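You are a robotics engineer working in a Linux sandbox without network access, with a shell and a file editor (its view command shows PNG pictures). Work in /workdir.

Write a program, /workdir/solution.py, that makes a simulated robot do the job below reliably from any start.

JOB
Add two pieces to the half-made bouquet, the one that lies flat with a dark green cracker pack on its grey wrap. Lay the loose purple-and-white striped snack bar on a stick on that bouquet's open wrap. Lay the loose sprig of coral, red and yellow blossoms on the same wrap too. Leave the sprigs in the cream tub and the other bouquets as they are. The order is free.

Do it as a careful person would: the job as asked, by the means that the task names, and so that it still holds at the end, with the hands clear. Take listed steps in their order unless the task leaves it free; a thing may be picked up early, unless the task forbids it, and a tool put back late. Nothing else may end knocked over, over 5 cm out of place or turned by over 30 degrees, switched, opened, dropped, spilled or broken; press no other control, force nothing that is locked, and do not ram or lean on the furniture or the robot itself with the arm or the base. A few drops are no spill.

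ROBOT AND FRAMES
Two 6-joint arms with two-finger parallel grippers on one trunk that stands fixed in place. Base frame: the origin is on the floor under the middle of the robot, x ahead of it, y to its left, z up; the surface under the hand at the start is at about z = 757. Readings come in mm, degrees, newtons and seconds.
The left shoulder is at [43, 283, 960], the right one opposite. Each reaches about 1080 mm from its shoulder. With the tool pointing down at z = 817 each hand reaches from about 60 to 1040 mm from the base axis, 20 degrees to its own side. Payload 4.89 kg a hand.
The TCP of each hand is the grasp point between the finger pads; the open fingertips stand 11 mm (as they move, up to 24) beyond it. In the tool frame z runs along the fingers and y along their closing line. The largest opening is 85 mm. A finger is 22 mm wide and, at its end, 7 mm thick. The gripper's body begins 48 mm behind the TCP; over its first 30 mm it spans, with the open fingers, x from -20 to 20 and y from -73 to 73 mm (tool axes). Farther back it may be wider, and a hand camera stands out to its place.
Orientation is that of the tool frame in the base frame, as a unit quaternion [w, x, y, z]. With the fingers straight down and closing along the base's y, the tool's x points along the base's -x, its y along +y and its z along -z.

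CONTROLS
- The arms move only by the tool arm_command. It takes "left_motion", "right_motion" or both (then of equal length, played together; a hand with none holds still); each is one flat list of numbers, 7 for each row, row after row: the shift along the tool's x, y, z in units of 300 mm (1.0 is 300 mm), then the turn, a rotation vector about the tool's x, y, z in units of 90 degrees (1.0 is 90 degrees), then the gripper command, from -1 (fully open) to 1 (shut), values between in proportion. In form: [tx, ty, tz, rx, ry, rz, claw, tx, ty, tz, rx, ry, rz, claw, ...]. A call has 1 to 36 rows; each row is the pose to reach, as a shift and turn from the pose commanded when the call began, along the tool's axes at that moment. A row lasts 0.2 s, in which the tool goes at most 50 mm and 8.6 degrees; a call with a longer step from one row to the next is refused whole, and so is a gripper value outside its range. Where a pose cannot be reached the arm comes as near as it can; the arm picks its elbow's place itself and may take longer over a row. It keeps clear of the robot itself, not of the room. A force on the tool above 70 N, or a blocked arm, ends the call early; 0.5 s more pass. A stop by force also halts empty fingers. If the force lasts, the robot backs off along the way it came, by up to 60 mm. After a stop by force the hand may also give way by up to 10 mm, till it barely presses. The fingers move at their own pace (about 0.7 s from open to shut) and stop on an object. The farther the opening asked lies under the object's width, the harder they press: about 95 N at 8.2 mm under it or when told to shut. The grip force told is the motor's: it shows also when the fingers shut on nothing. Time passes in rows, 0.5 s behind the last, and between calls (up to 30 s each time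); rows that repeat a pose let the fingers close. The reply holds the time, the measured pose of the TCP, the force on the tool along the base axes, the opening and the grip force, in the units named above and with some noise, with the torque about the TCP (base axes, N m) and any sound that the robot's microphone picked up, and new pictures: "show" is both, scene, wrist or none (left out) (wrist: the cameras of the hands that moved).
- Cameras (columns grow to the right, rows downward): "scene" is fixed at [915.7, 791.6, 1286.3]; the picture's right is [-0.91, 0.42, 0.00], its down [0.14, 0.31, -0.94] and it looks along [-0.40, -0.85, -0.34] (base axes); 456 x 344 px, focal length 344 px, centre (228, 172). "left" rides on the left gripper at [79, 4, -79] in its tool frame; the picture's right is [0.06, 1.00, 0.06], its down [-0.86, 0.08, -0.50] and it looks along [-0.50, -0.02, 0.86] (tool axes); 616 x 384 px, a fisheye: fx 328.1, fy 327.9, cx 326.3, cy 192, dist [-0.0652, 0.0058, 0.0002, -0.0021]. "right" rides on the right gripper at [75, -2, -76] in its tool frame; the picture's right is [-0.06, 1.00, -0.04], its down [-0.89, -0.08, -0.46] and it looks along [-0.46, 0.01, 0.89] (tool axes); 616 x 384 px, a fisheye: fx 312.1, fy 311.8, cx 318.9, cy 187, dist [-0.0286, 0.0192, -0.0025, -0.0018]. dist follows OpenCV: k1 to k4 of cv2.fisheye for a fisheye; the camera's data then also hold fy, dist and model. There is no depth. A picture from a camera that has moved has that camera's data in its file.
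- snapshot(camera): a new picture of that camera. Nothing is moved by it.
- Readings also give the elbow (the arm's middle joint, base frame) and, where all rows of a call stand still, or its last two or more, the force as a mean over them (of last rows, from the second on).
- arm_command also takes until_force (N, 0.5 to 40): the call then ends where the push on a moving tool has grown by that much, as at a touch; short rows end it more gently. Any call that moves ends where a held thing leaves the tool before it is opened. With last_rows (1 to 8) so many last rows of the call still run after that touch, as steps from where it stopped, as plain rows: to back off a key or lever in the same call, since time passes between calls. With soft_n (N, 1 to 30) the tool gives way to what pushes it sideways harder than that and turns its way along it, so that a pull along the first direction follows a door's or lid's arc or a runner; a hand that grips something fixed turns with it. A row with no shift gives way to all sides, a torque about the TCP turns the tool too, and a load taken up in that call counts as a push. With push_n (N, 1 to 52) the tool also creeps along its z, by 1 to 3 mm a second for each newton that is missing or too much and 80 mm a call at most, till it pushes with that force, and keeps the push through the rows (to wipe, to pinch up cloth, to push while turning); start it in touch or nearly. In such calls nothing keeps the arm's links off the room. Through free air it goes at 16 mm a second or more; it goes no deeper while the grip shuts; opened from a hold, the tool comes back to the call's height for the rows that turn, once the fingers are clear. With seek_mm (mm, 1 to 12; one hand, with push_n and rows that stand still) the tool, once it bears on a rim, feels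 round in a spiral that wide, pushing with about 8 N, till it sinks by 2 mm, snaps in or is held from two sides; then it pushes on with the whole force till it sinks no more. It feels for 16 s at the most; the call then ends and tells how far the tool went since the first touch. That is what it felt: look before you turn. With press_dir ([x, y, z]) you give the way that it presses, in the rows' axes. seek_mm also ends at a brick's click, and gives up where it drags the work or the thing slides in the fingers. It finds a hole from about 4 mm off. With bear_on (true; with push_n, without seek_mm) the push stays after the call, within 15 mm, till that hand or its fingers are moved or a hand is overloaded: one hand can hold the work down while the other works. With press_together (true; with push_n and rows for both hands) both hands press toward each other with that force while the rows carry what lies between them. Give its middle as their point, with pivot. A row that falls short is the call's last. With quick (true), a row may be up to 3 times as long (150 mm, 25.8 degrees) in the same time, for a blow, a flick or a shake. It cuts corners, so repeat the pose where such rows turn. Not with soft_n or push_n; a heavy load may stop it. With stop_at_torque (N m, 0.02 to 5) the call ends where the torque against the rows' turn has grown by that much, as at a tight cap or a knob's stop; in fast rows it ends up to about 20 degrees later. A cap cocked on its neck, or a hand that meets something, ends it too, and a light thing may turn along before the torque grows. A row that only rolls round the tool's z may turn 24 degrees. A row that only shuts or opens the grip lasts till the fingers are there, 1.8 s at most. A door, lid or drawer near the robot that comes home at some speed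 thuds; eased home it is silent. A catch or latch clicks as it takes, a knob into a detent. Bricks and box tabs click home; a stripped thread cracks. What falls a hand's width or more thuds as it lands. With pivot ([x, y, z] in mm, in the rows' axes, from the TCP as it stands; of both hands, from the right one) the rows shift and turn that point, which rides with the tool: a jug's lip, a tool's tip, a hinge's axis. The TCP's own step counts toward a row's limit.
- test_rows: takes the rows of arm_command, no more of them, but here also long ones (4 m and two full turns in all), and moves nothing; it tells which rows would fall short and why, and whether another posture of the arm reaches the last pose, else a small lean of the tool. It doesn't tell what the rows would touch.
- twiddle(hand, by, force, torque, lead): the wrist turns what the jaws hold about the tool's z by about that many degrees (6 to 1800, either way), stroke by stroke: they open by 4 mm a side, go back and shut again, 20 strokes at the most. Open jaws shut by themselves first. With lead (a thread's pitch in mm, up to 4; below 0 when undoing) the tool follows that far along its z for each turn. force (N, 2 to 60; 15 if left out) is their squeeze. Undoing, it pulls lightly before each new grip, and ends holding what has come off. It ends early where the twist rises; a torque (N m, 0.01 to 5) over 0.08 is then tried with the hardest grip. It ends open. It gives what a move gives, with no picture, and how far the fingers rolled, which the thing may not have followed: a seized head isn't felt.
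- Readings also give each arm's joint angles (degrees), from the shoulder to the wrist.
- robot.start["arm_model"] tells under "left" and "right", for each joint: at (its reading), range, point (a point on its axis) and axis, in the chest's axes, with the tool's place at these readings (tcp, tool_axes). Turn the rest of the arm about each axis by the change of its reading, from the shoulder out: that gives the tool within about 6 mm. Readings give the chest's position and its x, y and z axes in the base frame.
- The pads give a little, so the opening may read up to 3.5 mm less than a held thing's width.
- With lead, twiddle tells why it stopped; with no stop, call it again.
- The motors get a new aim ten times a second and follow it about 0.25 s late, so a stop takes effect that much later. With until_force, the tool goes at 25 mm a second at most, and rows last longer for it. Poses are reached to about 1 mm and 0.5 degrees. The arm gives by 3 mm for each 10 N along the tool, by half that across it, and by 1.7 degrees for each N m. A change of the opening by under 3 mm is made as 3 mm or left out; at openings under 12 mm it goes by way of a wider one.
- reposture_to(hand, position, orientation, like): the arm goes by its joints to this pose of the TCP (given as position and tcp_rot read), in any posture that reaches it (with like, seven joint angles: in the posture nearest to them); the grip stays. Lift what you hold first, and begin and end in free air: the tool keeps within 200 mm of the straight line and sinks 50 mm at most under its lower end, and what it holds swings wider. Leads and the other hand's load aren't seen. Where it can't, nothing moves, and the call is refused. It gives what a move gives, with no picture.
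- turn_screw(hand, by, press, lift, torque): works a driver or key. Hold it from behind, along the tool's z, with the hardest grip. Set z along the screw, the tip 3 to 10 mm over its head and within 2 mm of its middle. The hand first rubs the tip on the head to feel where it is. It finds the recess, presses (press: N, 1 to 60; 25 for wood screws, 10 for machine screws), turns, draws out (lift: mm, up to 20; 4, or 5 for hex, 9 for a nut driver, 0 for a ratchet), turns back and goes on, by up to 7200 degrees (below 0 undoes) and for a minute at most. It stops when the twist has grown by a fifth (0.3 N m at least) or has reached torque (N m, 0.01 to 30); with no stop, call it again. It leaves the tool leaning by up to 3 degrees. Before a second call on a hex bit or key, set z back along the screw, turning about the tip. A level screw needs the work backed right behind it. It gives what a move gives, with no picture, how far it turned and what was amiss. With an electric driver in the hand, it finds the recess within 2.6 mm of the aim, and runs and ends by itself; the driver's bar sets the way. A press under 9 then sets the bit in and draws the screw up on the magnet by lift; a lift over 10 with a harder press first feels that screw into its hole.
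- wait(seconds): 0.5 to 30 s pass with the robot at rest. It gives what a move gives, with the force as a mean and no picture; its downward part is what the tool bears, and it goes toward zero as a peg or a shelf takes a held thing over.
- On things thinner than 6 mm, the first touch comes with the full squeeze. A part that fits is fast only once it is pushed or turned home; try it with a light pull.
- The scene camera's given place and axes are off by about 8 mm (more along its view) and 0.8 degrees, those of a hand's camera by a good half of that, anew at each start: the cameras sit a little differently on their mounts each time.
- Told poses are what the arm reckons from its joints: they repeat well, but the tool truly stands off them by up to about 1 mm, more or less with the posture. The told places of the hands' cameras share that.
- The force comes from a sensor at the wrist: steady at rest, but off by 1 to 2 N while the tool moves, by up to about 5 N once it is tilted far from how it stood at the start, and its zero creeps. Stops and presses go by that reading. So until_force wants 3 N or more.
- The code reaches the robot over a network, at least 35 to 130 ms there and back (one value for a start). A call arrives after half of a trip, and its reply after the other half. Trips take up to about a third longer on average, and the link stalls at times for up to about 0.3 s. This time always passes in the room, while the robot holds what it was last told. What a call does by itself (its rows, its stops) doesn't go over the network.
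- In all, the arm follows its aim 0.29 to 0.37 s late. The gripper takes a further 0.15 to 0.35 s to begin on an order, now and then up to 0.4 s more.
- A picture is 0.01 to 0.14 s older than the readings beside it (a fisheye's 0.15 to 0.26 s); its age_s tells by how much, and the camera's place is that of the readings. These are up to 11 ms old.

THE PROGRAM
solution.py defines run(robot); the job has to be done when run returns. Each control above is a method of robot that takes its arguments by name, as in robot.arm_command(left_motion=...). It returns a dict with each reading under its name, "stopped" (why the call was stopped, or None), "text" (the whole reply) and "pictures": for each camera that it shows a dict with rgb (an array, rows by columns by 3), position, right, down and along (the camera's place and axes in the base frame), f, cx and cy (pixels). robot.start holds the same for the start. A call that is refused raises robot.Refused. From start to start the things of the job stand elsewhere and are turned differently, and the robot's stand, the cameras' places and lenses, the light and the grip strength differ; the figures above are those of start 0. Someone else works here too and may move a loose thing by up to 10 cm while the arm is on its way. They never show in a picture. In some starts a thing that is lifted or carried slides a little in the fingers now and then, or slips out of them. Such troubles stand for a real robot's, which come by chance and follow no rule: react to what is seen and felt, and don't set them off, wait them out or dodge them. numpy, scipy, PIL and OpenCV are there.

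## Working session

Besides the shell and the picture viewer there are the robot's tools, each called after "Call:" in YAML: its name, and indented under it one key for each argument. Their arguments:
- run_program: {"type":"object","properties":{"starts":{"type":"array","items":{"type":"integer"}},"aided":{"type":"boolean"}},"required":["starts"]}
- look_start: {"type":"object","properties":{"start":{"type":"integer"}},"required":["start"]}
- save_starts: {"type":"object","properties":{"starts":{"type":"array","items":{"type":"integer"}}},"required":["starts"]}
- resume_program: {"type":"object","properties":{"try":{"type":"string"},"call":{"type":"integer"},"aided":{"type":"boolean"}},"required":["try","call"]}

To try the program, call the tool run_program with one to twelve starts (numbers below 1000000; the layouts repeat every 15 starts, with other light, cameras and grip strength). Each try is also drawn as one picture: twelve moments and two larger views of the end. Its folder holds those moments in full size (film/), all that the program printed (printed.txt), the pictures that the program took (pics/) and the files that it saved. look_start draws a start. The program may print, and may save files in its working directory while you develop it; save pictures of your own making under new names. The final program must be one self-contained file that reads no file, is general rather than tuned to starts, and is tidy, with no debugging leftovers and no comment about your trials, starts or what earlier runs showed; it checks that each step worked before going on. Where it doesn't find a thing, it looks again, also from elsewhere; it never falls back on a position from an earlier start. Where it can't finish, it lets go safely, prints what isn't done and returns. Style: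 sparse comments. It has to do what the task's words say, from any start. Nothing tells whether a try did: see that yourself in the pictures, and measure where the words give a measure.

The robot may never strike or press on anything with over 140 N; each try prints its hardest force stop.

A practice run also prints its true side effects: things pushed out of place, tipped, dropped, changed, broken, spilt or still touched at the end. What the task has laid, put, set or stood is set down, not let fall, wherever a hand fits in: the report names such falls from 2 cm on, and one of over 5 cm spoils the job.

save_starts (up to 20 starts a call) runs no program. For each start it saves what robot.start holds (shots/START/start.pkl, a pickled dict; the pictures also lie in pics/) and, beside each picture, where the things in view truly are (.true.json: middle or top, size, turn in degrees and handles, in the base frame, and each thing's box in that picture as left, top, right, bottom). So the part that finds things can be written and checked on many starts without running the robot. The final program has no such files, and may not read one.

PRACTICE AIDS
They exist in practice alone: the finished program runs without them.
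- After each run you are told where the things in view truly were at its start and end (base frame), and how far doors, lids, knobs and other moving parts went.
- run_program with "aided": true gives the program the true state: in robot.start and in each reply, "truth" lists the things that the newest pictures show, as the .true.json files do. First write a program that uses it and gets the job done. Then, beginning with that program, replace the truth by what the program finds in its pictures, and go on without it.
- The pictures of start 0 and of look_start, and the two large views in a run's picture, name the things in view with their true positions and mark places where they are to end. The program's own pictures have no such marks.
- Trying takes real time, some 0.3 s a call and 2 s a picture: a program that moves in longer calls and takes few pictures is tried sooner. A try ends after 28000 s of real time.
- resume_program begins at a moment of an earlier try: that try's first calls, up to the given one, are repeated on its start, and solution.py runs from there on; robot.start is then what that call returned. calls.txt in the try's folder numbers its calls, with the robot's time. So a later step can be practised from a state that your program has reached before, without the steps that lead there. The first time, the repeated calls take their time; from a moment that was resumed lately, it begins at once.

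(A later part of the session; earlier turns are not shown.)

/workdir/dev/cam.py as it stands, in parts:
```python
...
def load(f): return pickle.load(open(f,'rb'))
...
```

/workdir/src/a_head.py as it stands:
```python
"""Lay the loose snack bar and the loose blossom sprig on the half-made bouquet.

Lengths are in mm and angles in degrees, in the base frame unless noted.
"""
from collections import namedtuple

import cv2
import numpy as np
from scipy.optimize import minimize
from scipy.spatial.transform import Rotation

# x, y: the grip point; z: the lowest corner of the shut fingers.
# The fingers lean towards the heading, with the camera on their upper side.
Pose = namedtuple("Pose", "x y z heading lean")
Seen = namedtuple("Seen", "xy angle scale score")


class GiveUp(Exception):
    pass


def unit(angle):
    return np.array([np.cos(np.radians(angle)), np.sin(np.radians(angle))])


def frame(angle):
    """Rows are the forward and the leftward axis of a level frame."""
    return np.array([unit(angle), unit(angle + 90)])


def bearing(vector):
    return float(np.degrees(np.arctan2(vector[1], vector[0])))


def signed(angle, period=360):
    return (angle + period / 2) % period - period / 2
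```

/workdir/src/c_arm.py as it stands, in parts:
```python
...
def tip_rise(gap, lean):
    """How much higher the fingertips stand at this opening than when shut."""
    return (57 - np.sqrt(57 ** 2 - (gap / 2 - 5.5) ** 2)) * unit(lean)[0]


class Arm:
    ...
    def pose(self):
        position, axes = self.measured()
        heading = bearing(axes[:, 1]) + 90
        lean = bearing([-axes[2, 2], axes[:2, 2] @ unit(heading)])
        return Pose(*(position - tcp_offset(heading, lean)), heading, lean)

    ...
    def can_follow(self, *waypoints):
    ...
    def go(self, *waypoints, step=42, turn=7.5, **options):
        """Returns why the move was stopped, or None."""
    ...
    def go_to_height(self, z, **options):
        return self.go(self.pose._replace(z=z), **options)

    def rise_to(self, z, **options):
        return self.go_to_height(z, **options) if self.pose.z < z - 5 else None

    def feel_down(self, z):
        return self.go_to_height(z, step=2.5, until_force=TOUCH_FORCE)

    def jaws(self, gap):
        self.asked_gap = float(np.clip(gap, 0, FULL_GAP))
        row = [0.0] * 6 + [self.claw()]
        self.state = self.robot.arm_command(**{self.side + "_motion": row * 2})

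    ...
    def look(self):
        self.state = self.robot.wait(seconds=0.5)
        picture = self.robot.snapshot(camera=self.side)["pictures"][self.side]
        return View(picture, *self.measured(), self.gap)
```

```bash
cd /workdir && cat dev/aid1.py dev/cam.py dev/mos.py
```

```text
import pickle
class View:
    def __init__(s, pic, position, axes, gap): s.d = dict(pic=pic, position=position, axes=axes, gap=gap)
NAMES = {'bar': 'coconut bar on a stick', 'sprig': 'coral blossom sprig', 'bq': 'half-made bouquet'}
def run(robot):
    L, R = Arm(robot, 'left'), Arm(robot, 'right')
    T = {}; n = [0]
    def tr(k):
        for st in sorted([robot.start, L.state, R.state], key=lambda s: s['clock']):
            for x in st['truth']: T[x['name']] = x
        return T[NAMES[k]]
    def st(k): t = tr(k); return [int(x) for x in t['centre']], int(t['yaw']), t['tilt']
    def snap(a, tag):
        v = a.look(); tr('bar'); n[0] += 1
        pickle.dump({**v.d, 'truth': dict(T), 'z0': z0}, open(f'v{n[0]:02d}_{a.side}_{tag}.pkl', 'wb'))
    z0 = tr('bar')['foot_top_z'][0]; S = tr('bq')['size'][2] / 338
    R.go(Pose(420, -180, 1075, 180, 25)); snap(R, 'survey')
    L.go(Pose(420, 260, 1075, 180, 25)); snap(L, 'survey')
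    L.go(Pose(400, 600, 1180, 180, 0))
    R.go(Pose(700, -70, z0 + 310, 180, 0)); snap(R, 'far')
    def where(k):
        t = tr(k); c = np.array(t['centre'][:2])
        if k == 'bar': return c + 55 * S * unit(t['yaw'] + 90), t['yaw'] - 90
        m = -1 if t['tilt'] > 90 else 1
        return c + np.array([-8, m]) * S @ frame(t['yaw']), t['yaw'] + 12 * m
    def target(k, flip):
        t = tr('bq'); A = t['yaw'] + 47
        ab = (0, -40) if k == 'sprig' else ((35, 25) if flip else (-45, 14))
        for back in range(0, 60 if k == 'sprig' else 21, 5):
            for lean in (30, 36, 42):
                xy = t['centre'][:2] + np.array([ab[0] - back, ab[1]]) * S @ frame(A)
                p = Pose(*xy, z0 + 15, A + 12, lean)
                p = p._replace(heading=max(p.heading, R.posture(p)[0] + 13))
                if R.reaches(p) and R.reaches(p._replace(z=z0)): return p
    for k in ('bar', 'sprig'):
      for attempt in range(4):
        R.rise_to(z0 + 110)
        xy, ang = where(k); plan = None
        for flip in (180, 0):
            p = target(k, flip)
            if p is None: continue
            g = Pose(*xy, z0, ang + flip, p.lean)
            ok = R.can_follow(g._replace(z=z0 + 110), g)
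            print(k, 'flip', flip, 'lean', p.lean, 'stretch', round(R.posture(g)[1]), ok)
            if R.reaches(g) and not ok: print(robot.test_rows(**R.rows(R.path([g._replace(z=z0 + 110), g], 120, 25)))['text'][:300])
            if ok: plan = p, g; break
        if not plan: break
        p, g = plan
        R.asked_gap = 70 if k == 'bar' else 85
        R.go(g._replace(z=z0 + 110)); snap(R, k + '_above')
        R.go(g._replace(z=z0 + 30), step=30); s = R.feel_down(z0 - 20)
        floor = R.pose.z + tip_rise(R.gap, g.lean)
        R.go(g._replace(z=floor + 1.5)); snap(R, k + '_down')
        if np.linalg.norm(where(k)[0] - xy) > 8: print('moved', st(k)); continue
        R.jaws(40 * S - 4 if k == 'bar' else 12)
        while R.squeeze < 20 and R.gap > 8: R.jaws(min(R.asked_gap - 3, R.gap - 4))
        print('floor %.1f' % (floor - z0), 'grip', R.gap, R.squeeze, st(k))
        t = tr('bq'); A = t['yaw'] + 47
        w1 = t['centre'][:2] + np.array([-420, 90]) * S @ frame(A); w2 = t['centre'][:2] + np.array([-300, 5]) * S @ frame(A)
        w3 = np.array(p[:2]) - 110 * unit(A)
        s = R.go_to_height(z0 + 110, step=25) or R.go(Pose(*w1, z0 + 110, 70, p.lean), Pose(*w2, z0 + 110, p.heading + 10, p.lean), Pose(*w3, z0 + 110, p.heading, p.lean), step=35)
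        if not s:
            snap(R, k + '_held'); print('held', R.gap, R.squeeze, st(k))
            s = R.go(p._replace(z=z0 + 60), p._replace(z=z0 + 40), step=20)
        if s or not R.holds():
            print('LOST', R.state['clock'], s, np.round(R.pose), R.gap, R.squeeze, st(k)); R.asked_gap = 85; R.go_to_height(z0 + 160); snap(R, k + '_lost'); continue
        s = R.feel_down(z0); print('down', round(R.pose.z - z0), np.round(np.subtract(R.pose[:2], p[:2])), st(k))
        R.jaws(R.gap + 12 if k == 'bar' else 85)
        R.go_to_height(z0 + 70, step=20)
        R.asked_gap = 85
        R.go(Pose(*(t['centre'][:2] - 90 * unit(A)), z0 + 170, p.heading, p.lean)); snap(R, k + '_placed')
        print('placed', st(k), np.round(frame(A) @ np.subtract(tr(k)['centre'], tr('bq')['centre'])[:2]), 'dz', tr(k)['centre'][2] - z0, st('bq'))
        break
    R.go(Pose(650, -250, z0 + 250, 40, 30))
import numpy as np, cv2, pickle
def axes(p): return np.array([p['right'],p['down'],p['along']],float)
def project(p,X):
    c=(np.asarray(X,float)-p['position'])@axes(p).T
    r=np.maximum(np.hypot(c[...,0],c[...,1]),1e-9)
    if p.get('model')=='fisheye':
        t=np.arctan2(r,c[...,2]);k=p['dist'];t2=t*t
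        s=t*(1+t2*(k[0]+t2*(k[1]+t2*(k[2]+t2*k[3]))))/r
        s=np.where(t<1.3,s,1e3)
    else: s=1/np.maximum(c[...,2],1e-3)
    return np.stack([p['cx']+p['f']*s*c[...,0],p['cy']+p.get('fy',p['f'])*s*c[...,1]],-1)
def rays(p,uv):
    uv=np.asarray(uv,float)
    x=(uv[...,0]-p['cx'])/p['f'];y=(uv[...,1]-p['cy'])/p.get('fy',p['f'])
    if p.get('model')=='fisheye':
        d=np.maximum(np.hypot(x,y),1e-9);t=d.copy();k=p['dist']
        for _ in range(12):
            t2=t*t;t=d/(1+t2*(k[0]+t2*(k[1]+t2*(k[2]+t2*k[3]))))
        v=np.stack([np.sin(t)*x/d,np.sin(t)*y/d,np.cos(t)],-1)
    else:
        v=np.stack([x,y,np.ones_like(x)],-1);v/=np.linalg.norm(v,axis=-1,keepdims=True)
    return v@axes(p)
def ortho(p,c,z,half,res,yaw=0):
    # column: along yaw; row: to the right of it
    g=np.arange(-half,half,res)+res/2
    a,b=np.meshgrid(g,-g);cs,sn=np.cos(np.radians(yaw)),np.sin(np.radians(yaw))
    X=np.stack([c[0]+a*cs-b*sn,c[1]+a*sn+b*cs,np.full_like(a,z)],-1)
    uv=project(p,X).astype(np.float32)
    return cv2.remap(p['rgb'],uv[...,0],uv[...,1],cv2.INTER_LINEAR)
def tri(ps,uvs):
    A=np.zeros((3,3));b=np.zeros(3)
    for p,uv in zip(ps,uvs):
        d=rays(p,uv);M=np.eye(3)-np.outer(d,d);A+=M;b+=M@p['position']
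    X=np.linalg.solve(A,b)
    return X,[np.round(project(p,X)-uv,1) for p,uv in zip(ps,uvs)]
def load(f): return pickle.load(open(f,'rb'))
def grid(im,half,res,step=50):
    im=im.copy()
    for v in np.arange(-(half//step)*step,half,step):
        k=int((v+half)/res);col=(255,0,0) if v==0 else (0,255,255)
        im[k,::4]=col;im[::4,k]=col
    return im
import sys,cv2,numpy as np,pickle
def mosaic(ims,cols):
    h=max(i.shape[0] for i in ims);w=max(i.shape[1] for i in ims)
    ims=[np.pad(i,((0,h-i.shape[0]),(0,w-i.shape[1]),(0,0))) for i in ims]
    while len(ims)%cols: ims.append(ims[0]*0)
    return np.vstack([np.hstack(ims[i:i+cols]) for i in range(0,len(ims),cols)])
if __name__=='__main__':
    ims=[]
    for f in sys.argv[2:]:
        im=cv2.imread(f) if f.endswith('png') else pickle.load(open(f,'rb'))['pic']['rgb'][...,::-1].copy()
        cv2.putText(im,f[-34:],(4,14),0,0.45,(0,255,255),1); ims.append(im)
    cv2.imwrite('t.png',mosaic(ims,int(sys.argv[1])))
```

```bash
cd /workdir && ls runs/011_start*/ | head -200 | tr '\n' ' '; python3 dev/mos.py 3 runs/011_start1/v0[1-9]*.pkl
```

```text
runs/011_start0/: calls.txt film film.png pics printed.txt solution.py v01_right_survey.pkl v02_left_survey.pkl v03_right_far.pkl v04_right_bar_above.pkl v05_right_bar_down.pkl v06_right_bar_above.pkl v07_right_bar_down.pkl v08_right_bar_lost.pkl v09_right_bar_above.pkl v10_right_bar_down.pkl v11_right_bar_lost.pkl v12_right_bar_above.pkl v13_right_bar_down.pkl v14_right_bar_lost.pkl v15_right_sprig_above.pkl v16_right_sprig_down.pkl v17_right_sprig_held.pkl v18_right_sprig_placed.pkl  runs/011_start1/: calls.txt film film.png pics printed.txt solution.py v01_right_survey.pkl v02_left_survey.pkl v03_right_far.pkl v04_right_bar_above.pkl v05_right_bar_down.pkl v06_right_bar_lost.pkl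 v07_right_bar_above.pkl v08_right_bar_down.pkl v09_right_bar_held.pkl v10_right_bar_placed.pkl v11_right_sprig_above.pkl v12_right_sprig_down.pkl v13_right_sprig_held.pkl v14_right_sprig_placed.pkl  runs/011_start2/: calls.txt film film.png pics printed.txt solution.py v01_right_survey.pkl v02_left_survey.pkl v03_right_far.pkl v04_right_bar_above.pkl v05_right_bar_down.pkl v06_right_bar_above.pkl v07_right_bar_down.pkl v08_right_bar_lost.pkl v09_right_bar_above.pkl v10_right_bar_down.pkl v11_right_bar_lost.pkl v12_right_bar_above.pkl v13_right_bar_down.pkl  runs/011_start3/: calls.txt film film.png pics printed.txt solution.py v01_right_survey.pkl v02_left_survey.pkl v03_right_far.pkl v04_right_bar_above.pkl v05_right_bar_down.pkl v06_right_bar_above.pkl v07_right_bar_down.pkl v08_right_bar_lost.pkl v09_right_bar_above.pkl v10_right_bar_down.pkl v11_right_bar_lost.pkl v12_right_bar_above.pkl v13_right_bar_down.pkl v14_right_bar_lost.pkl v15_right_sprig_above.pkl v16_right_sprig_down.pkl v17_right_sprig_held.pkl v18_right_sprig_placed.pkl  runs/011_start4/: calls.txt film film.png pics printed.txt solution.py v01_right_survey.pkl v02_left_survey.pkl v03_right_far.pkl v04_right_bar_above.pkl v05_right_bar_down.pkl v06_right_bar_lost.pkl v07_right_bar_above.pkl v08_right_bar_down.pkl v09_right_bar_held.pkl v10_right_bar_lost.pkl v11_right_bar_above.pkl v12_right_bar_down.pkl v13_right_bar_held.pkl v14_right_bar_lost.pkl v15_right_bar_above.pkl v16_right_bar_down.pkl v17_right_bar_held.pkl v18_right_bar_lost.pkl v19_right_sprig_above.pkl v20_right_sprig_down.pkl v21_right_sprig_lost.pkl v22_right_sprig_above.pkl v23_right_sprig_down.pkl v24_right_sprig_held.pkl v25_right_sprig_placed.pkl  runs/011_start9/: calls.txt film film.png pics printed.txt solution.py v01_right_survey.pkl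 v02_left_survey.pkl v03_right_far.pkl v04_right_bar_above.pkl v05_right_bar_down.pkl v06_right_bar_lost.pkl v07_right_bar_above.pkl v08_right_bar_down.pkl v09_right_bar_lost.pkl v10_right_bar_above.pkl v11_right_bar_down.pkl v12_right_bar_lost.pkl v13_right_bar_above.pkl v14_right_bar_down.pkl v15_right_bar_lost.pkl v16_right_sprig_above.pkl v17_right_sprig_down.pkl v18_right_sprig_held.pkl v19_right_sprig_placed.pkl 
```

View /workdir/t.png

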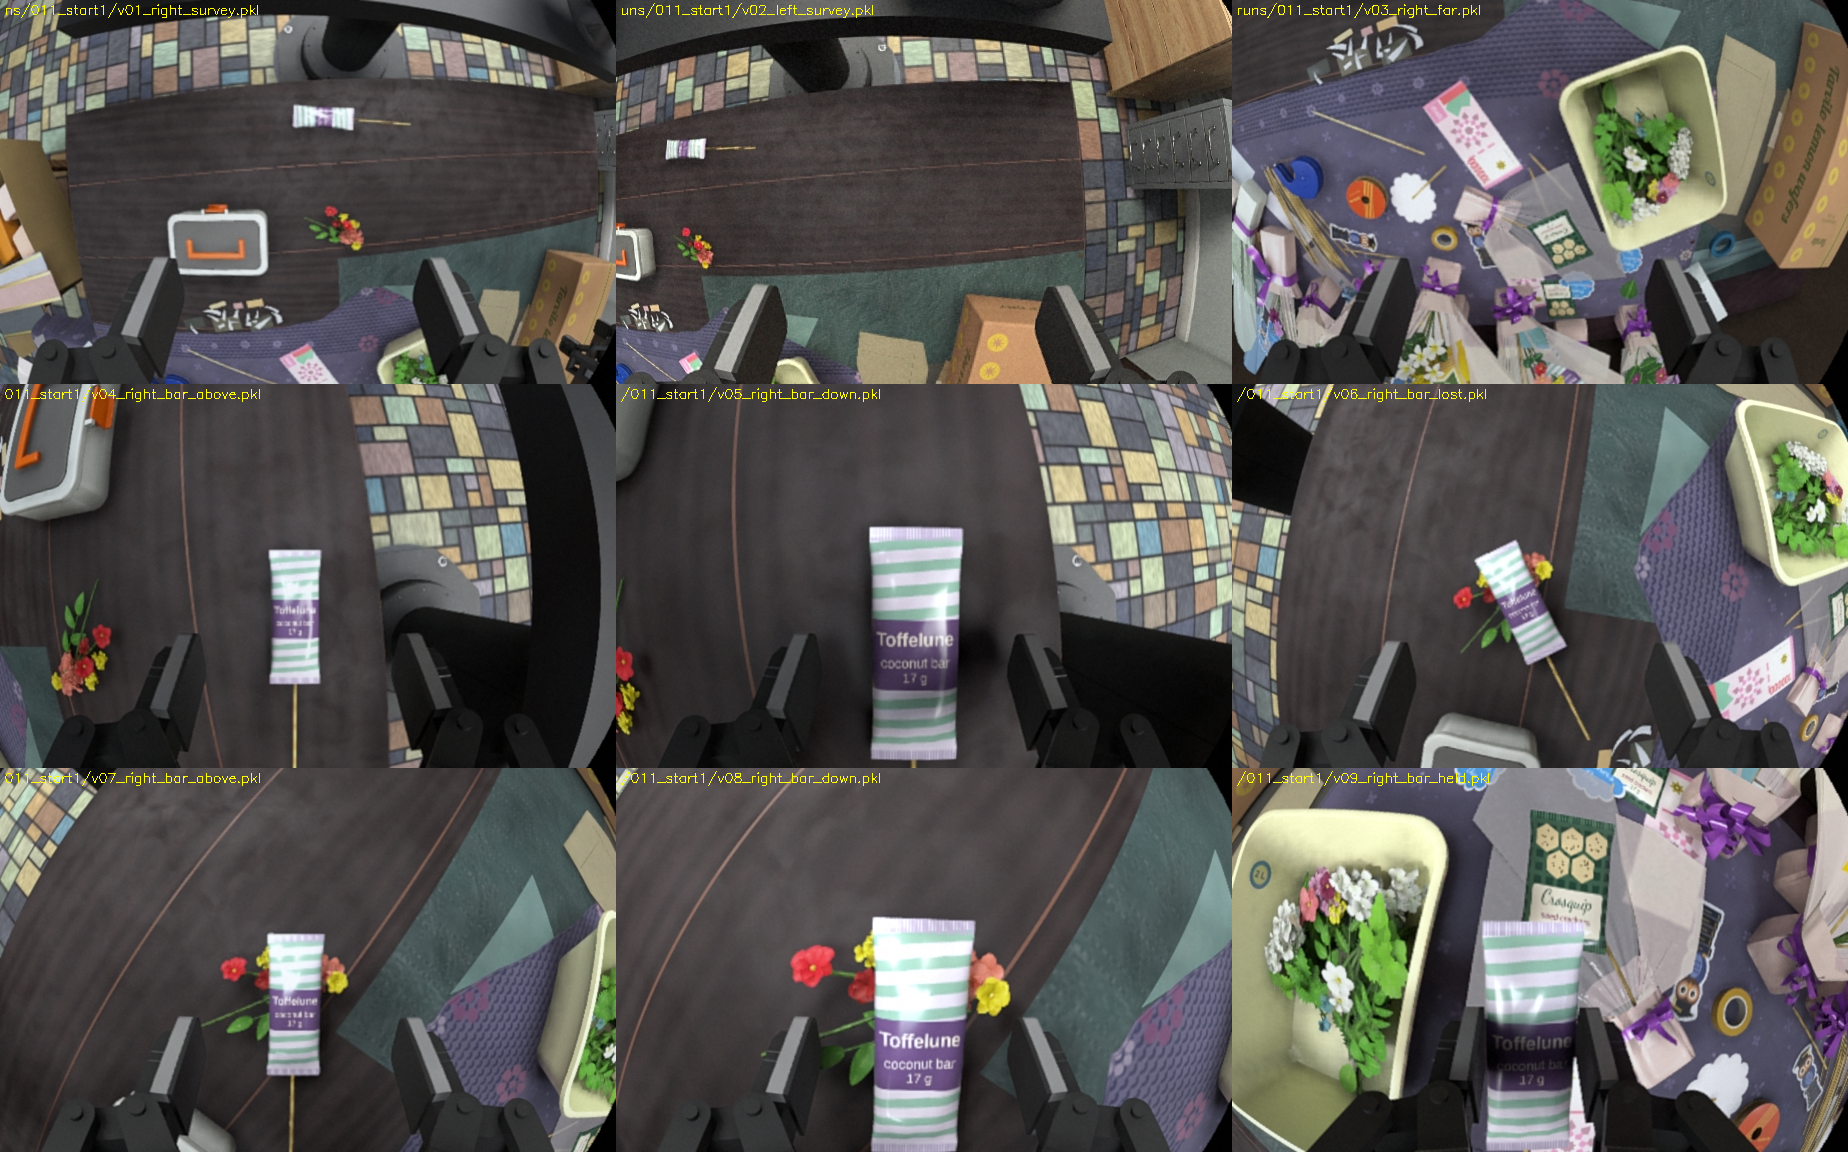

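```bash
cd /workdir && for s in 0 1 4 9; do echo == $s; cut -c1-220 runs/011_start$s/printed.txt; done; cat runs/011_start1/calls.txt | head -40 | cut -c1-150
```

```text
== 0
bar flip 180 lean 30 stretch 546 True
moved ([356, 179, 765], 84, 15)
bar flip 180 lean 30 stretch 593 True
floor 0.1 grip 28.5 25.4 ([356, 177, 767], 84, 26)
LOST 42.5 stopped in row 3 (right hand): the held thing left the tool; the commanded pose is now the measured one [302. 185. 816. 174.  30.] 25.0 0.1 ([356, 183, 765], 85, 21)
bar flip 180 lean 30 stretch 597 True
floor 0.1 grip 27.5 29.4 ([357, 187, 767], 84, 29)
LOST 62.8 stopped in row 4 (right hand): the held thing left the tool; the commanded pose is now the measured one [301. 188. 821. 175.  30.] 23.0 0.0 ([357, 187, 765], 84, 21)
bar flip 180 lean 30 stretch 600 True
floor 0.2 grip 26.2 23.8 ([357, 191, 767], 83, 28)
LOST 83.4 stopped in row 2 (right hand): the force on the tool passed its limit at 70 N (the readings are from after the stop); the commanded pose is now the measured one [303. 193. 770. 174.  30.] 25.3 0.5 ([358, 195, 7
sprig flip 180 lean 30 stretch 139 False
sprig flip 0 lean 30 stretch 285 True
floor 0.5 grip 38.7 89.6 ([329, -275, 786], -114, 34)
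held 38.7 86.4 ([888, -208, 895], 8, 34)
down 16 [ 0. -0.] ([995, -180, 801], 8, 34)
placed ([995, -166, 785], 18, 7) [ 18. -35.] dz 28.0 ([969, -137, 780], -32, 92)
== 1
bar flip 180 lean 30 stretch 376 True
floor 0.5 grip 34.8 22.0 ([309, -82, 667], 178, 0)
LOST 33.4 stopped in row 23 (right hand): the held thing left the tool; the commanded pose is now the measured one [ 502. -115.  770.  104.   30.] 30.8 0.1 ([529, -144, 678], 41, 7)
bar flip 180 lean 30 stretch 453 True
floor 9.3 grip 34.8 21.4 ([532, -147, 677], 41, 7)
held 34.8 21.9 ([789, -77, 774], -54, 10)
down 21 [-0.  1.] ([889, -31, 686], -54, 9)
placed ([886, -25, 682], -55, 26) [-19.  18.] dz 22.0 ([911, -34, 681], -23, 93)
sprig flip 180 lean 30 stretch 327 True
floor 0.1 grip 29.2 65.7 ([489, -100, 687], -118, 44)
held 23.2 63.7 ([822, -120, 789], -150, 71)
down 18 [0. 0.] ([924, -75, 697], -150, 71)
placed ([923, -83, 689], -143, 18) [ -9. -50.] dz 29.0 ([911, -34, 681], -23, 93)
== 4
bar flip 180 lean 30 stretch 661 True
floor 0.1 grip 35.6 27.1 ([357, 245, 684], 92, 1)
LOST 34.5 stopped in row 12 (right hand): the held thing left the tool; the commanded pose is now the measured one [465.  14. 786.  95.  30.] 24.7 0.0 ([521, 32, 679], 173, 170)
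bar flip 180 lean 30 stretch 603 True
floor 5.4 grip 4.4 0.0 ([521, 32, 679], 173, 171)
held 4.4 0.0 ([521, 32, 679], 173, 171)
LOST 78.0 None [911.  42. 717.  33.  30.] 4.4 0.1 ([521, 32, 679], 173, 171)
bar flip 180 lean 30 stretch 603 False
right hand would fall short: row 8, 9, 10, 11 (row 8: joint 6 at its end (1 is at the shoulder); short by 22.0 mm and 174.0 degrees; another posture of the arm reaches the last pose)
bar flip 0 lean 30 stretch 411 True
floor 0.3 grip 5.2 0.1 ([521, 32, 679], 173, 171)
held 5.2 0.1 ([521, 32, 679], 173, 171)
LOST 114.6 None [848.   7. 717.  33.  30.] 5.2 0.1 ([521, 32, 679], 173, 171)
bar flip 180 lean 30 stretch 603 False
right hand would fall short: row 8, 9, 10, 11 (row 8: joint 6 at its end (1 is at the shoulder); short by 18.0 mm and 172.0 degrees; another posture of the arm reaches the last pose)
bar flip 0 lean 30 stretch 411 True
floor 0.3 grip 3.9 0.0 ([521, 32, 679], 173, 171)
held 3.9 0.0 ([521, 32, 679], 173, 171)
LOST 150.8 None [848.   7. 717.  33.  30.] 3.9 0.0 ([521, 32, 679], 173, 171)
sprig flip 180 lean 30 stretch 435 True
floor 3.0 grip 28.1 27.6 ([486, 46, 686], -77, 174)
LOST 167.9 stopped in row 3 (right hand): the held thing left the tool; the commanded pose is now the measured one [486.  51. 742.  87.  30.] 11.7 0.0 ([469, 48, 703], -116, 110)
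sprig flip 180 lean 30 stretch 413 True
floor 0.3 grip 35.9 26.9 ([479, 38, 688], -94, 170)
held 26.0 25.0 ([792, -64, 780], -128, 163)
down 27 [0. 0.] ([895, -26, 700], -128, 163)
placed ([894, -29, 696], -138, 176) [ -9. -38.] dz 19.0 ([889, 10, 697], -26, 92)
== 9
bar flip 0 lean 42 stretch 526 True
floor 0.1 grip 40.0 23.0 ([515, 134, 778], -158, 0)
LOST 28.4 stopped in row 7 (right hand): the held thing left the tool; the commanded pose is now the measured one [631. -32. 880.  68.  42.] 36.5 0.0 ([608, 54, 778], 171, 0)
bar flip 0 lean 42 stretch 460 True
floor 0.2 grip 40.0 24.2 ([607, 54, 778], 171, 1)
LOST 48.0 stopped in row 12 (right hand): the held thing left the tool; the commanded pose is now the measured one [902.  13. 882.  37.  42.] 35.6 0.2 ([912, 48, 779], 160, 18)
bar flip 0 lean 42 stretch 714 True
floor 0.4 grip 14.9 27.8 ([912, 48, 789], 159, 70)
LOST 71.5 stopped in row 5 (right hand): the held thing left the tool; the commanded pose is now the measured one [893.  -5. 880.  70.  42.] 10.8 0.3 ([882, 58, 779], 164, 18)
bar flip 0 lean 42 stretch 699 True
floor 0.8 grip 25.9 20.9 ([877, 60, 781], 165, 34)
LOST 93.3 stopped in row 4 (right hand): the held thing left the tool; the commanded pose is now the measured one [866.   6. 833.  74.  42.] 13.5 0.0 ([886, 57, 779], 165, 17)
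sprig flip 180 lean 42 stretch 311 False
right hand would fall short: row 4, 5, 6, 7, 8, 9, 10, 11, 12, 13 (row 4: joint 3 at its end (1 is at the shoulder); short by 29.0 mm and 19.0 degrees; another posture of the arm reaches the last pose)
sprig flip 0 lean 42 stretch 523 True
floor 0.3 grip 34.3 58.8 ([403, -70, 799], 159, 45)
held 34.3 58.5 ([926, -30, 907], 25, 44)
down 24 [1. 0.] ([1026, 17, 820], 25, 45)
placed ([1029, 24, 803], 26, 8) [-35. -28.] dz 33.0 ([1049, 64, 793], -23, 92)
1 2.5 s arm_command
2 3.5 s wait
3 3.6 s snapshot
4 5.4 s arm_command
5 6.5 s wait
6 6.5 s snapshot
7 9.0 s arm_command
8 11.3 s arm_command
9 12.3 s wait
10 12.4 s snapshot
11 12.4 s test_rows
12 15.7 s arm_command
13 16.8 s wait
14 16.8 s snapshot
15 18.1 s arm_command
16 22.0 s arm_command
17 22.9 s arm_command
18 23.9 s wait
19 24.0 s snapshot
20 26.5 s arm_command
21 28.2 s arm_command
22 33.4 s arm_command
23 35.1 s arm_command
24 36.2 s wait
25 36.2 s snapshot
26 36.3 s test_rows
27 37.7 s arm_command
28 38.9 s wait
29 38.9 s snapshot
30 40.4 s arm_command
31 43.6 s arm_command
32 44.5 s arm_command
33 45.5 s wait
34 45.6 s snapshot
35 48.1 s arm_command
36 49.6 s arm_command
37 54.1 s arm_command
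38 55.1 s wait
39 55.1 s snapshot
40 57.6 s arm_command
```

```bash
cd /workdir && python3 - <<'E'
import json
t=json.load(open('shots/0/pics/000_scene.true.json'))
t=t if isinstance(t,list) else t.get('things',t)
for x in t:
    if any(k in x['name'] for k in ('coconut','coral','half','case','skewer')): print(x)
E
cat > dev/ex8.py <<'E'
import pickle
class View:
    def __init__(s, pic, position, axes, gap): s.d = dict(pic=pic, position=position, axes=axes, gap=gap)
NAMES = {'bar': 'coconut bar on a stick', 'sprig': 'coral blossom sprig', 'bq': 'half-made bouquet'}
def run(robot):
    L, R = Arm(robot, 'left'), Arm(robot, 'right')
    T = {}; n = [0]
    def tr(k):
        for st in sorted([robot.start, L.state, R.state], key=lambda s: s['clock']):
            for x in st['truth']: T[x['name']] = x
        return T[NAMES[k]]
    def st(k): t = tr(k); return [int(x) for x in t['centre']], int(t['yaw']), t['tilt']
    def snap(a, tag):
        v = a.look(); tr('bar'); n[0] += 1
        pickle.dump({**v.d, 'truth': dict(T), 'z0': z0}, open(f'v{n[0]:02d}_{a.side}_{tag}.pkl', 'wb'))
    z0 = tr('bar')['foot_top_z'][0]; S = tr('bq')['size'][2] / 338
    L.go(Pose(400, 600, 1180, 180, 0))
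    R.go(Pose(420, -100, 1075, 180, 25))
    def where():
        t = tr('bar'); c = np.array(t['centre'][:2]); m = -1 if t['tilt'] > 90 else 1
        return c + 55 * S * unit(t['yaw'] + 90 * m), t['yaw'] + 90 * m
    def rel():
        return np.round(frame(R.pose.heading) @ (where()[0] - R.pose[:2])), round(tr('bar')['centre'][2] - R.pose.z), tr('bar')['tilt'], R.gap, R.squeeze, R.state['right_wrist_force']
    done = 0
    for attempt in range(6):
        R.rise_to(z0 + 80)
        xy, ang = where()
        gs = [Pose(*xy, z0, ang + f, 30) for f in (0, 180)]
        g = [g for g in gs if R.can_follow(g._replace(z=z0 + 80), g)][0]
        R.asked_gap = 60
        R.go(g._replace(z=z0 + 80), g._replace(z=z0 + 20), step=35); R.feel_down(z0 - 20)
        floor = R.pose.z + tip_rise(R.gap, g.lean)
        R.go(g._replace(z=floor + 0.0))
        if np.linalg.norm(where()[0] - xy) > 8: print('moved', st('bar')); continue
        b = tr('bar')['tilt']
        R.jaws(0)
        print('floor %.1f' % (floor - z0), 'tilt', b, 'grip', *rel())
        s = R.go_to_height(z0 + 80, step=25); print(' up', s and s[:70], *rel())
        if not s:
            s = R.go(Pose(480, 100, z0 + 80, 70, 30), Pose(420, 200, z0 + 80, 130, 30), Pose(440, 250, z0 + 80, 80, 30), step=35); print(' carried', s and s[:70], *rel())
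        if not s:
            snap(R, 'bar_held')
            R.go_to_height(z0 + 20); R.feel_down(z0 - 10); R.jaws(55)
        done += 1
        if done == 3: break
    R.rise_to(z0 + 80)
E
cat src/a_head.py src/c_arm.py dev/ex8.py > solution.py
```

```text
{'name': 'coconut bar on a stick', 'centre': [325.0, 112.0, 765.0], 'size': [40.0, 219.0, 16.0], 'yaw': 105.0, 'tilt': 0, 'foot_top_z': [757.0, 773.0], 'box': [291, 230, 343, 262]}
{'name': 'half-made bouquet', 'centre': [976.0, -145.0, 780.0], 'size': [244.0, 46.0, 338.0], 'yaw': -32.0, 'tilt': 92, 'foot_top_z': [756.0, 805.0], 'box': [9, 222, 102, 298]}
{'name': 'coral blossom sprig', 'centre': [330.0, -275.0, 771.0], 'size': [112.0, 75.0, 29.0], 'yaw': -107.0, 'tilt': 13, 'foot_top_z': [744.0, 798.0], 'box': [240, 190, 260, 202]}
{'name': 'craft case lid', 'centre': [533.0, -386.0, 818.0], 'moves': 'turns', 'axis': [0.07, 1.0, 0.0], 'pivot': [586.0, -390.0, 811.0], 'now': -0.0, 'shut_open': [0.0, 112.0], 'box': [171, 174, 208, 194]}
{'name': 'craft case', 'centre': [531.0, -386.0, 784.0], 'size': [166.0, 106.0, 54.0], 'yaw': -94.0, 'tilt': 0, 'foot_top_z': [757.0, 811.0], 'box': [172, 184, 208, 207]}
```

Call:
run_program:
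  starts: [0,1,4,9]
  aided: true

```text
start 0: the program ran to its end; ended at 75 s after 44 calls; force stops 0; side effects: none; picture: runs/012_start0/film.png
truly, at the start (base frame, mm): coconut bar on a stick middle [325.0, 112.0, 765.0], turned 105.0 degrees; half-made bouquet middle [976.0, -145.0, 780.0], turned -32.0 degrees; coral blossom sprig middle [330.0, -275.0, 771.0], turned -107.0 degrees; orange carrying handle middle [544.0, -387.0, 830.0], turned to -0.0 degrees (shut 0.0, open 95.0); craft case lid middle [533.0, -386.0, 818.0], turned to -0.0 degrees (shut 0.0, open 112.0); orange clasp middle [476.0, -382.0, 802.0], turned to -0.0 degrees (shut 0.0, open 80.0); piece of cardboard middle [825.0, 198.0, 759.0], turned -94.0 degrees; craft case middle [531.0, -386.0, 784.0], turned -94.0 degrees; card trimming middle [615.0, -410.0, 760.0], turned 75.0 degrees; cream film offcut middle [590.0, -397.0, 758.0], its own corners [[596.0, -381.0, 757.0], [594.0, -414.0, 760.0], [585.0, -413.0, 759.0], [587.0, -380.0, 758.0]], 100% lying open; dark grey film offcut middle [639.0, -454.0, 758.0], its own corners [[626.0, -433.0, 757.0], [629.0, -476.0, 757.0], [652.0, -475.0, 759.0], [649.0, -432.0, 758.0]], 100% lying open; card trimming middle [628.0, -412.0, 760.0], turned 53.0 degrees; card trimming middle [650.0, -459.0, 760.0], turned 19.0 degrees; card trimming middle [621.0, -387.0, 760.0], turned -19.0 degrees; white blossom sprig middle [816.0, 35.0, 797.0], turned 49.0 degrees; torn carton flap middle [827.0, 284.0, 759.0], turned -87.0 degrees
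truly, at the end (base frame, mm): coconut bar on a stick middle [431.0, 196.0, 765.0], turned -10.0 degrees; half-made bouquet middle [976.0, -145.0, 780.0], turned -32.0 degrees; coral blossom sprig middle [330.0, -275.0, 771.0], turned -107.0 degrees; piece of cardboard middle [825.0, 198.0, 759.0], turned -94.0 degrees; torn carton flap middle [827.0, 284.0, 759.0], turned -87.0 degrees; white blossom sprig middle [816.0, 35.0, 797.0], turned 49.0 degrees
truly, parts that move: orange carrying handle turns from 0 (shut) to 95 (open) degrees: -0 at the start, -0 to -0 on the way, -0 at the end; craft case lid turns from 0 (shut) to 112 (open) degrees: -0 at the start, -0 to -0 on the way, -0 at the end; orange clasp turns from 0 (shut) to 80 (open) degrees: -0 at the start, -0 to -0 on the way, -0 at the end
floor 0.3 tilt 0 grip [-0. -0.] 8 0 39.7 93.9 [-0.9, 2.0, 3.7]
 up None [-0. -0.] 8 0 39.7 95.1 [-0.5, 1.6, 3.0]
 carried None [ 0. -0.] 8 0 39.7 94.7 [0.2, -3.0, 1.8]
floor -0.0 tilt 0 grip [0. 0.] 8 0 39.7 89.8 [1.1, -2.6, 1.8]
 up None [-0. -0.] 8 0 39.7 90.4 [1.0, -2.9, 0.9]
 carried None [-1.  0.] 8 1 39.7 90.6 [0.4, -2.7, 1.6]
floor 0.1 tilt 0 grip [0. 0.] 8 0 39.7 91.6 [0.7, -2.5, 1.9]
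 up None [0. 0.] 7 1 39.7 91.5 [0.9, -2.9, 1.6]
 carried None [1. 0.] 8 1 39.7 91.7 [0.8, -3.0, 1.5]

start 1: the program ran to its end; ended at 64 s after 36 calls; force stops 0; side effects: none; picture: runs/012_start1/film.png
truly, at the start (base frame, mm): coconut bar on a stick middle [309.0, -82.0, 667.0], turned 178.0 degrees; half-made bouquet middle [912.0, -34.0, 681.0], turned -23.0 degrees; coral blossom sprig middle [483.0, -112.0, 673.0], turned -134.0 degrees; orange carrying handle middle [510.0, -289.0, 724.0], turned to -0.0 degrees (shut 0.0, open 95.0); dark grey film offcut middle [661.0, -349.0, 661.0], its own corners [[646.0, -333.0, 661.0], [656.0, -370.0, 661.0], [676.0, -365.0, 661.0], [666.0, -328.0, 661.0]], 100% lying open; craft case lid middle [500.0, -290.0, 714.0], turned to -0.0 degrees (shut 0.0, open 112.0); card trimming middle [635.0, -314.0, 663.0], turned 84.0 degrees; card trimming middle [646.0, -313.0, 663.0], turned 61.0 degrees; cream film offcut middle [621.0, -304.0, 661.0], its own corners [[612.0, -292.0, 661.0], [623.0, -319.0, 661.0], [631.0, -316.0, 661.0], [620.0, -289.0, 661.0]], 100% lying open; card trimming middle [637.0, -292.0, 663.0], turned -10.0 degrees; card trimming middle [656.0, -284.0, 663.0], turned -69.0 degrees; grey film offcut middle [657.0, -289.0, 661.0], its own corners [[638.0, -269.0, 661.0], [650.0, -317.0, 661.0], [676.0, -310.0, 661.0], [665.0, -262.0, 661.0]], 100% lying open; card trimming middle [656.0, -283.0, 664.0], turned 4.0 degrees; card trimming middle [633.0, -270.0, 663.0], turned -18.0 degrees; craft case middle [498.0, -290.0, 684.0], turned -88.0 degrees; pink film offcut middle [620.0, -268.0, 661.0], its own corners [[614.0, -261.0, 661.0], [617.0, -277.0, 661.0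], [627.0, -274.0, 661.0], [623.0, -259.0, 661.0]], 100% lying open
truly, at the end (base frame, mm): coconut bar on a stick middle [433.0, 202.0, 667.0], turned -10.0 degrees; half-made bouquet middle [912.0, -34.0, 681.0], turned -23.0 degrees; coral blossom sprig middle [483.0, -112.0, 673.0], turned -134.0 degrees; piece of cardboard middle [746.0, 247.0, 662.0], turned -85.0 degrees; torn carton flap middle [725.0, 321.0, 662.0], turned -85.0 degrees; sealed wafer carton middle [734.0, 417.0, 726.0], turned -99.0 degrees; white blossom sprig middle [749.0, 101.0, 695.0], turned 57.0 degrees; cream flower tub middle [757.0, 73.0, 702.0], turned -66.0 degrees; short foliage bunch middle [775.0, 112.0, 675.0], turned -66.0 degrees; lobed leaf sprig middle [764.0, 28.0, 709.0], turned 9.0 degrees; lilac blossom sprig middle [791.0, 95.0, 708.0], turned -55.0 degrees; long foliage bunch middle [767.0, 48.0, 679.0], turned -66.0 degrees; jasmine sprig middle [799.0, 51.0, 715.0], turned 23.0 degrees
truly, parts that move: orange carrying handle turns from 0 (shut) to 95 (open) degrees: -0 at the start, -0 to -0 on the way, -0 at the end; craft case lid turns from 0 (shut) to 112 (open) degrees: -0 at the start, -0 to -0 on the way, -0 at the end; orange clasp turns from 0 (shut) to 80 (open) degrees: -0 at the start, -0 to -0 on the way, -0 at the end
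floor 0.5 tilt 0 grip [-0.  1.] 6 0 34.8 71.2 [1.5, 1.1, 1.1]
 up stopped in row 4 (right hand): the held thing left the tool; the comma [-0.  1.] -69 0 0.8 2.3 [1.5, 1.1, 0.5]
floor 0.7 tilt 0 grip [1. 0.] 6 0 34.8 73.5 [2.1, 1.3, 0.5]
 up None [ 1. -0.] 7 0 34.8 73.5 [2.0, 1.7, 0.5]
 carried None [ 1. -0.] 7 5 34.8 73.6 [-1.6, -0.5, -1.4]
floor -0.1 tilt 0 grip [-0. -0.] 7 0 34.8 71.9 [-1.2, -0.5, -1.1]
 up None [ 0. -0.] 7 0 34.8 71.5 [-1.5, -1.3, -2.3]
 carried None [-0. -1.] 7 1 34.8 71.8 [-2.1, -1.4, -2.7]

start 4: the program ran to its end; ended at 51 s after 31 calls; force stops 2, the hardest at 75 N; side effects: none; picture: runs/012_start4/film.png
truly, at the start (base frame, mm): coconut bar on a stick middle [357.0, 245.0, 684.0], turned 92.0 degrees; half-made bouquet middle [890.0, 10.0, 697.0], turned -26.0 degrees; coral blossom sprig middle [436.0, 32.0, 690.0], turned -109.0 degrees; sealed wafer carton middle [750.0, 447.0, 744.0], turned -101.0 degrees; bamboo skewer middle [708.0, -261.0, 678.0], turned -121.0 degrees; piece of cardboard middle [733.0, 304.0, 678.0], turned -88.0 degrees; torn carton flap middle [694.0, 378.0, 678.0], turned -88.0 degrees; card trimming middle [631.0, -302.0, 679.0], turned 26.0 degrees; card trimming middle [618.0, -232.0, 680.0], turned 1.0 degrees; dark grey film offcut middle [617.0, -306.0, 683.0], its own corners [[601.0, -304.0, 691.0], [612.0, -318.0, 682.0], [632.0, -314.0, 679.0], [618.0, -311.0, 695.0]], 64% lying open; card trimming middle [618.0, -233.0, 680.0], turned -72.0 degrees; grey film offcut middle [618.0, -238.0, 677.0], its own corners [[600.0, -216.0, 677.0], [609.0, -265.0, 679.0], [636.0, -261.0, 677.0], [627.0, -211.0, 677.0]], 100% lying open; card trimming middle [606.0, -262.0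, 679.0], turned 60.0 degrees; card trimming middle [598.0, -240.0, 679.0], turned -13.0 degrees; card trimming middle [594.0, -262.0, 679.0], turned 81.0 degrees; card trimming middle [606.0, -198.0, 679.0], turned -3.0 degrees
truly, at the end (base frame, mm): coconut bar on a stick middle [449.0, 200.0, 683.0], turned -12.0 degrees; half-made bouquet middle [890.0, 10.0, 697.0], turned -26.0 degrees; coral blossom sprig middle [436.0, 32.0, 690.0], turned -109.0 degrees; piece of cardboard middle [733.0, 304.0, 678.0], turned -88.0 degrees; white blossom sprig middle [730.0, 155.0, 712.0], turned 55.0 degrees; cream flower tub middle [737.0, 126.0, 719.0], turned -69.0 degrees; short foliage bunch middle [757.0, 165.0, 692.0], turned -69.0 degrees; long foliage bunch middle [746.0, 101.0, 696.0], turned -69.0 degrees; lobed leaf sprig middle [750.0, 78.0, 734.0], turned -11.0 degrees; lilac blossom sprig middle [772.0, 147.0, 725.0], turned -58.0 degrees; sealed wafer carton middle [750.0, 447.0, 744.0], turned -101.0 degrees; jasmine sprig middle [778.0, 102.0, 732.0], turned 21.0 degrees; card trimming middle [604.0, -150.0, 679.0], turned 33.0 degrees; card trimming middle [587.0, -161.0, 679.0], turned 69.0 degrees
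truly, parts that move: orange carrying handle turns from 0 (shut) to 95 (open) degrees: -0 at the start, -0 to -0 on the way, -0 at the end; craft case lid turns from 0 (shut) to 112 (open) degrees: -0 at the start, -0 to -0 on the way, -0 at the end; orange clasp turns from 0 (shut) to 80 (open) degrees: -0 at the start, -0 to -0 on the way, -0 at the end
floor 0.1 tilt 0 grip [-0. -0.] 6 0 35.6 27.6 [1.4, 0.2, 2.2]
 up None [-0.  0.] 6 1 35.6 27.6 [0.5, 0.0, 1.5]
 carried stopped in row 5 (right hand): the held thing left the tool; the comma [ 29. -10.] -74 21 0.0 21.4 [-0.2, 0.9, 2.9]
floor 0.4 tilt 21 grip [ 1. -2.] 1 62 13.5 28.2 [3.7, 3.1, 11.2]
 up stopped in row 3 (right hand): the held thing left the tool; the comma [ 0. 17.] -71 15 0.0 22.4 [0.6, 0.7, 2.6]
floor 0.3 tilt 15 grip [1. 1.] -2 73 9.6 27.5 [1.2, -0.5, 7.7]
 up None [1. 0.] -2 74 9.1 27.5 [0.6, 0.5, 2.6]
 carried None [ 2. -6.] -7 83 7.5 28.1 [-1.5, 1.0, 1.5]

start 9: the program ran to its end; ended at 76 s after 45 calls; force stops 0; side effects: none; picture: runs/012_start9/film.png
truly, at the start (base frame, mm): coconut bar on a stick middle [515.0, 134.0, 778.0], turned -158.0 degrees; half-made bouquet middle [1050.0, 67.0, 793.0], turned -22.0 degrees; coral blossom sprig middle [400.0, -62.0, 784.0], turned 159.0 degrees; orange carrying handle middle [610.0, -214.0, 842.0], turned to -0.0 degrees (shut 0.0, open 95.0); craft case lid middle [600.0, -211.0, 830.0], turned to -0.0 degrees (shut 0.0, open 112.0); orange clasp middle [545.0, -195.0, 814.0], turned to -0.0 degrees (shut 0.0, open 80.0); craft case middle [598.0, -210.0, 796.0], turned -106.0 degrees; torn carton flap middle [772.0, 472.0, 771.0], turned -87.0 degrees; cream film offcut middle [724.0, -251.0, 770.0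], its own corners [[715.0, -235.0, 770.0], [723.0, -269.0, 770.0], [732.0, -267.0, 770.0], [724.0, -233.0, 770.0]], 100% lying open; pink film offcut middle [719.0, -211.0, 770.0], its own corners [[711.0, -204.0, 770.0], [716.0, -221.0, 770.0], [727.0, -219.0, 770.0], [723.0, -201.0, 770.0]], 100% lying open; card trimming middle [737.0, -264.0, 772.0], turned 85.0 degrees; beige film offcut middle [712.0, -178.0, 770.0], its own corners [[701.0, -165.0, 770.0], [709.0, -195.0, 770.0], [722.0, -192.0, 770.0], [715.0, -161.0, 770.0]], 100% lying open; card trimming middle [739.0, -239.0, 772.0], turned -9.0 degrees; card trimming middle [734.0, -214.0, 772.0], turned -16.0 degrees; piece of cardboard middle [850.0, 388.0, 771.0], turned -84.0 degrees; card trimming middle [750.0, -263.0, 772.0], turned 63.0 degrees
truly, at the end (base frame, mm): coconut bar on a stick middle [430.0, 195.0, 778.0], turned -10.0 degrees; half-made bouquet middle [1050.0, 67.0, 793.0], turned -22.0 degrees; coral blossom sprig middle [400.0, -62.0, 784.0], turned 159.0 degrees; torn carton flap middle [772.0, 472.0, 771.0], turned -87.0 degrees; white blossom sprig middle [857.0, 218.0, 810.0], turned 59.0 degrees; piece of cardboard middle [850.0, 388.0, 771.0], turned -84.0 degrees; cream flower tub middle [868.0, 186.0, 818.0], turned -65.0 degrees
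truly, parts that move: orange carrying handle turns from 0 (shut) to 95 (open) degrees: -0 at the start, -0 to -0 on the way, -0 at the end; craft case lid turns from 0 (shut) to 112 (open) degrees: -0 at the start, -0 to -0 on the way, -0 at the end; orange clasp turns from 0 (shut) to 80 (open) degrees: -0 at the start, -0 to -0 on the way, -0 at the end
floor 0.7 tilt 0 grip [-1. -0.] 7 0 40.0 63.8 [0.8, 0.8, -0.7]
 up None [-0.  0.] 7 0 40.0 64.1 [1.1, 1.3, -1.1]
 carried None [-0.  1.] 7 0 40.0 63.6 [-0.8, -0.1, -1.2]
floor 0.4 tilt 0 grip [-0. -0.] 7 0 40.0 62.6 [-0.1, 0.0, -1.0]
 up None [-0.  1.] 7 0 40.0 63.0 [-0.5, -0.2, -0.9]
 carried None [-0.  1.] 5 3 40.0 59.0 [-0.9, -0.2, -1.4]
floor 0.3 tilt 0 grip [-0.  1.] 8 2 40.0 62.0 [-0.6, -0.6, -0.3]
 up None [-0.  1.] 8 2 40.0 61.4 [-1.0, 0.2, -1.1]
 carried None [-0. -0.] 6 2 40.0 62.3 [-1.4, -0.4, -1.0]
```

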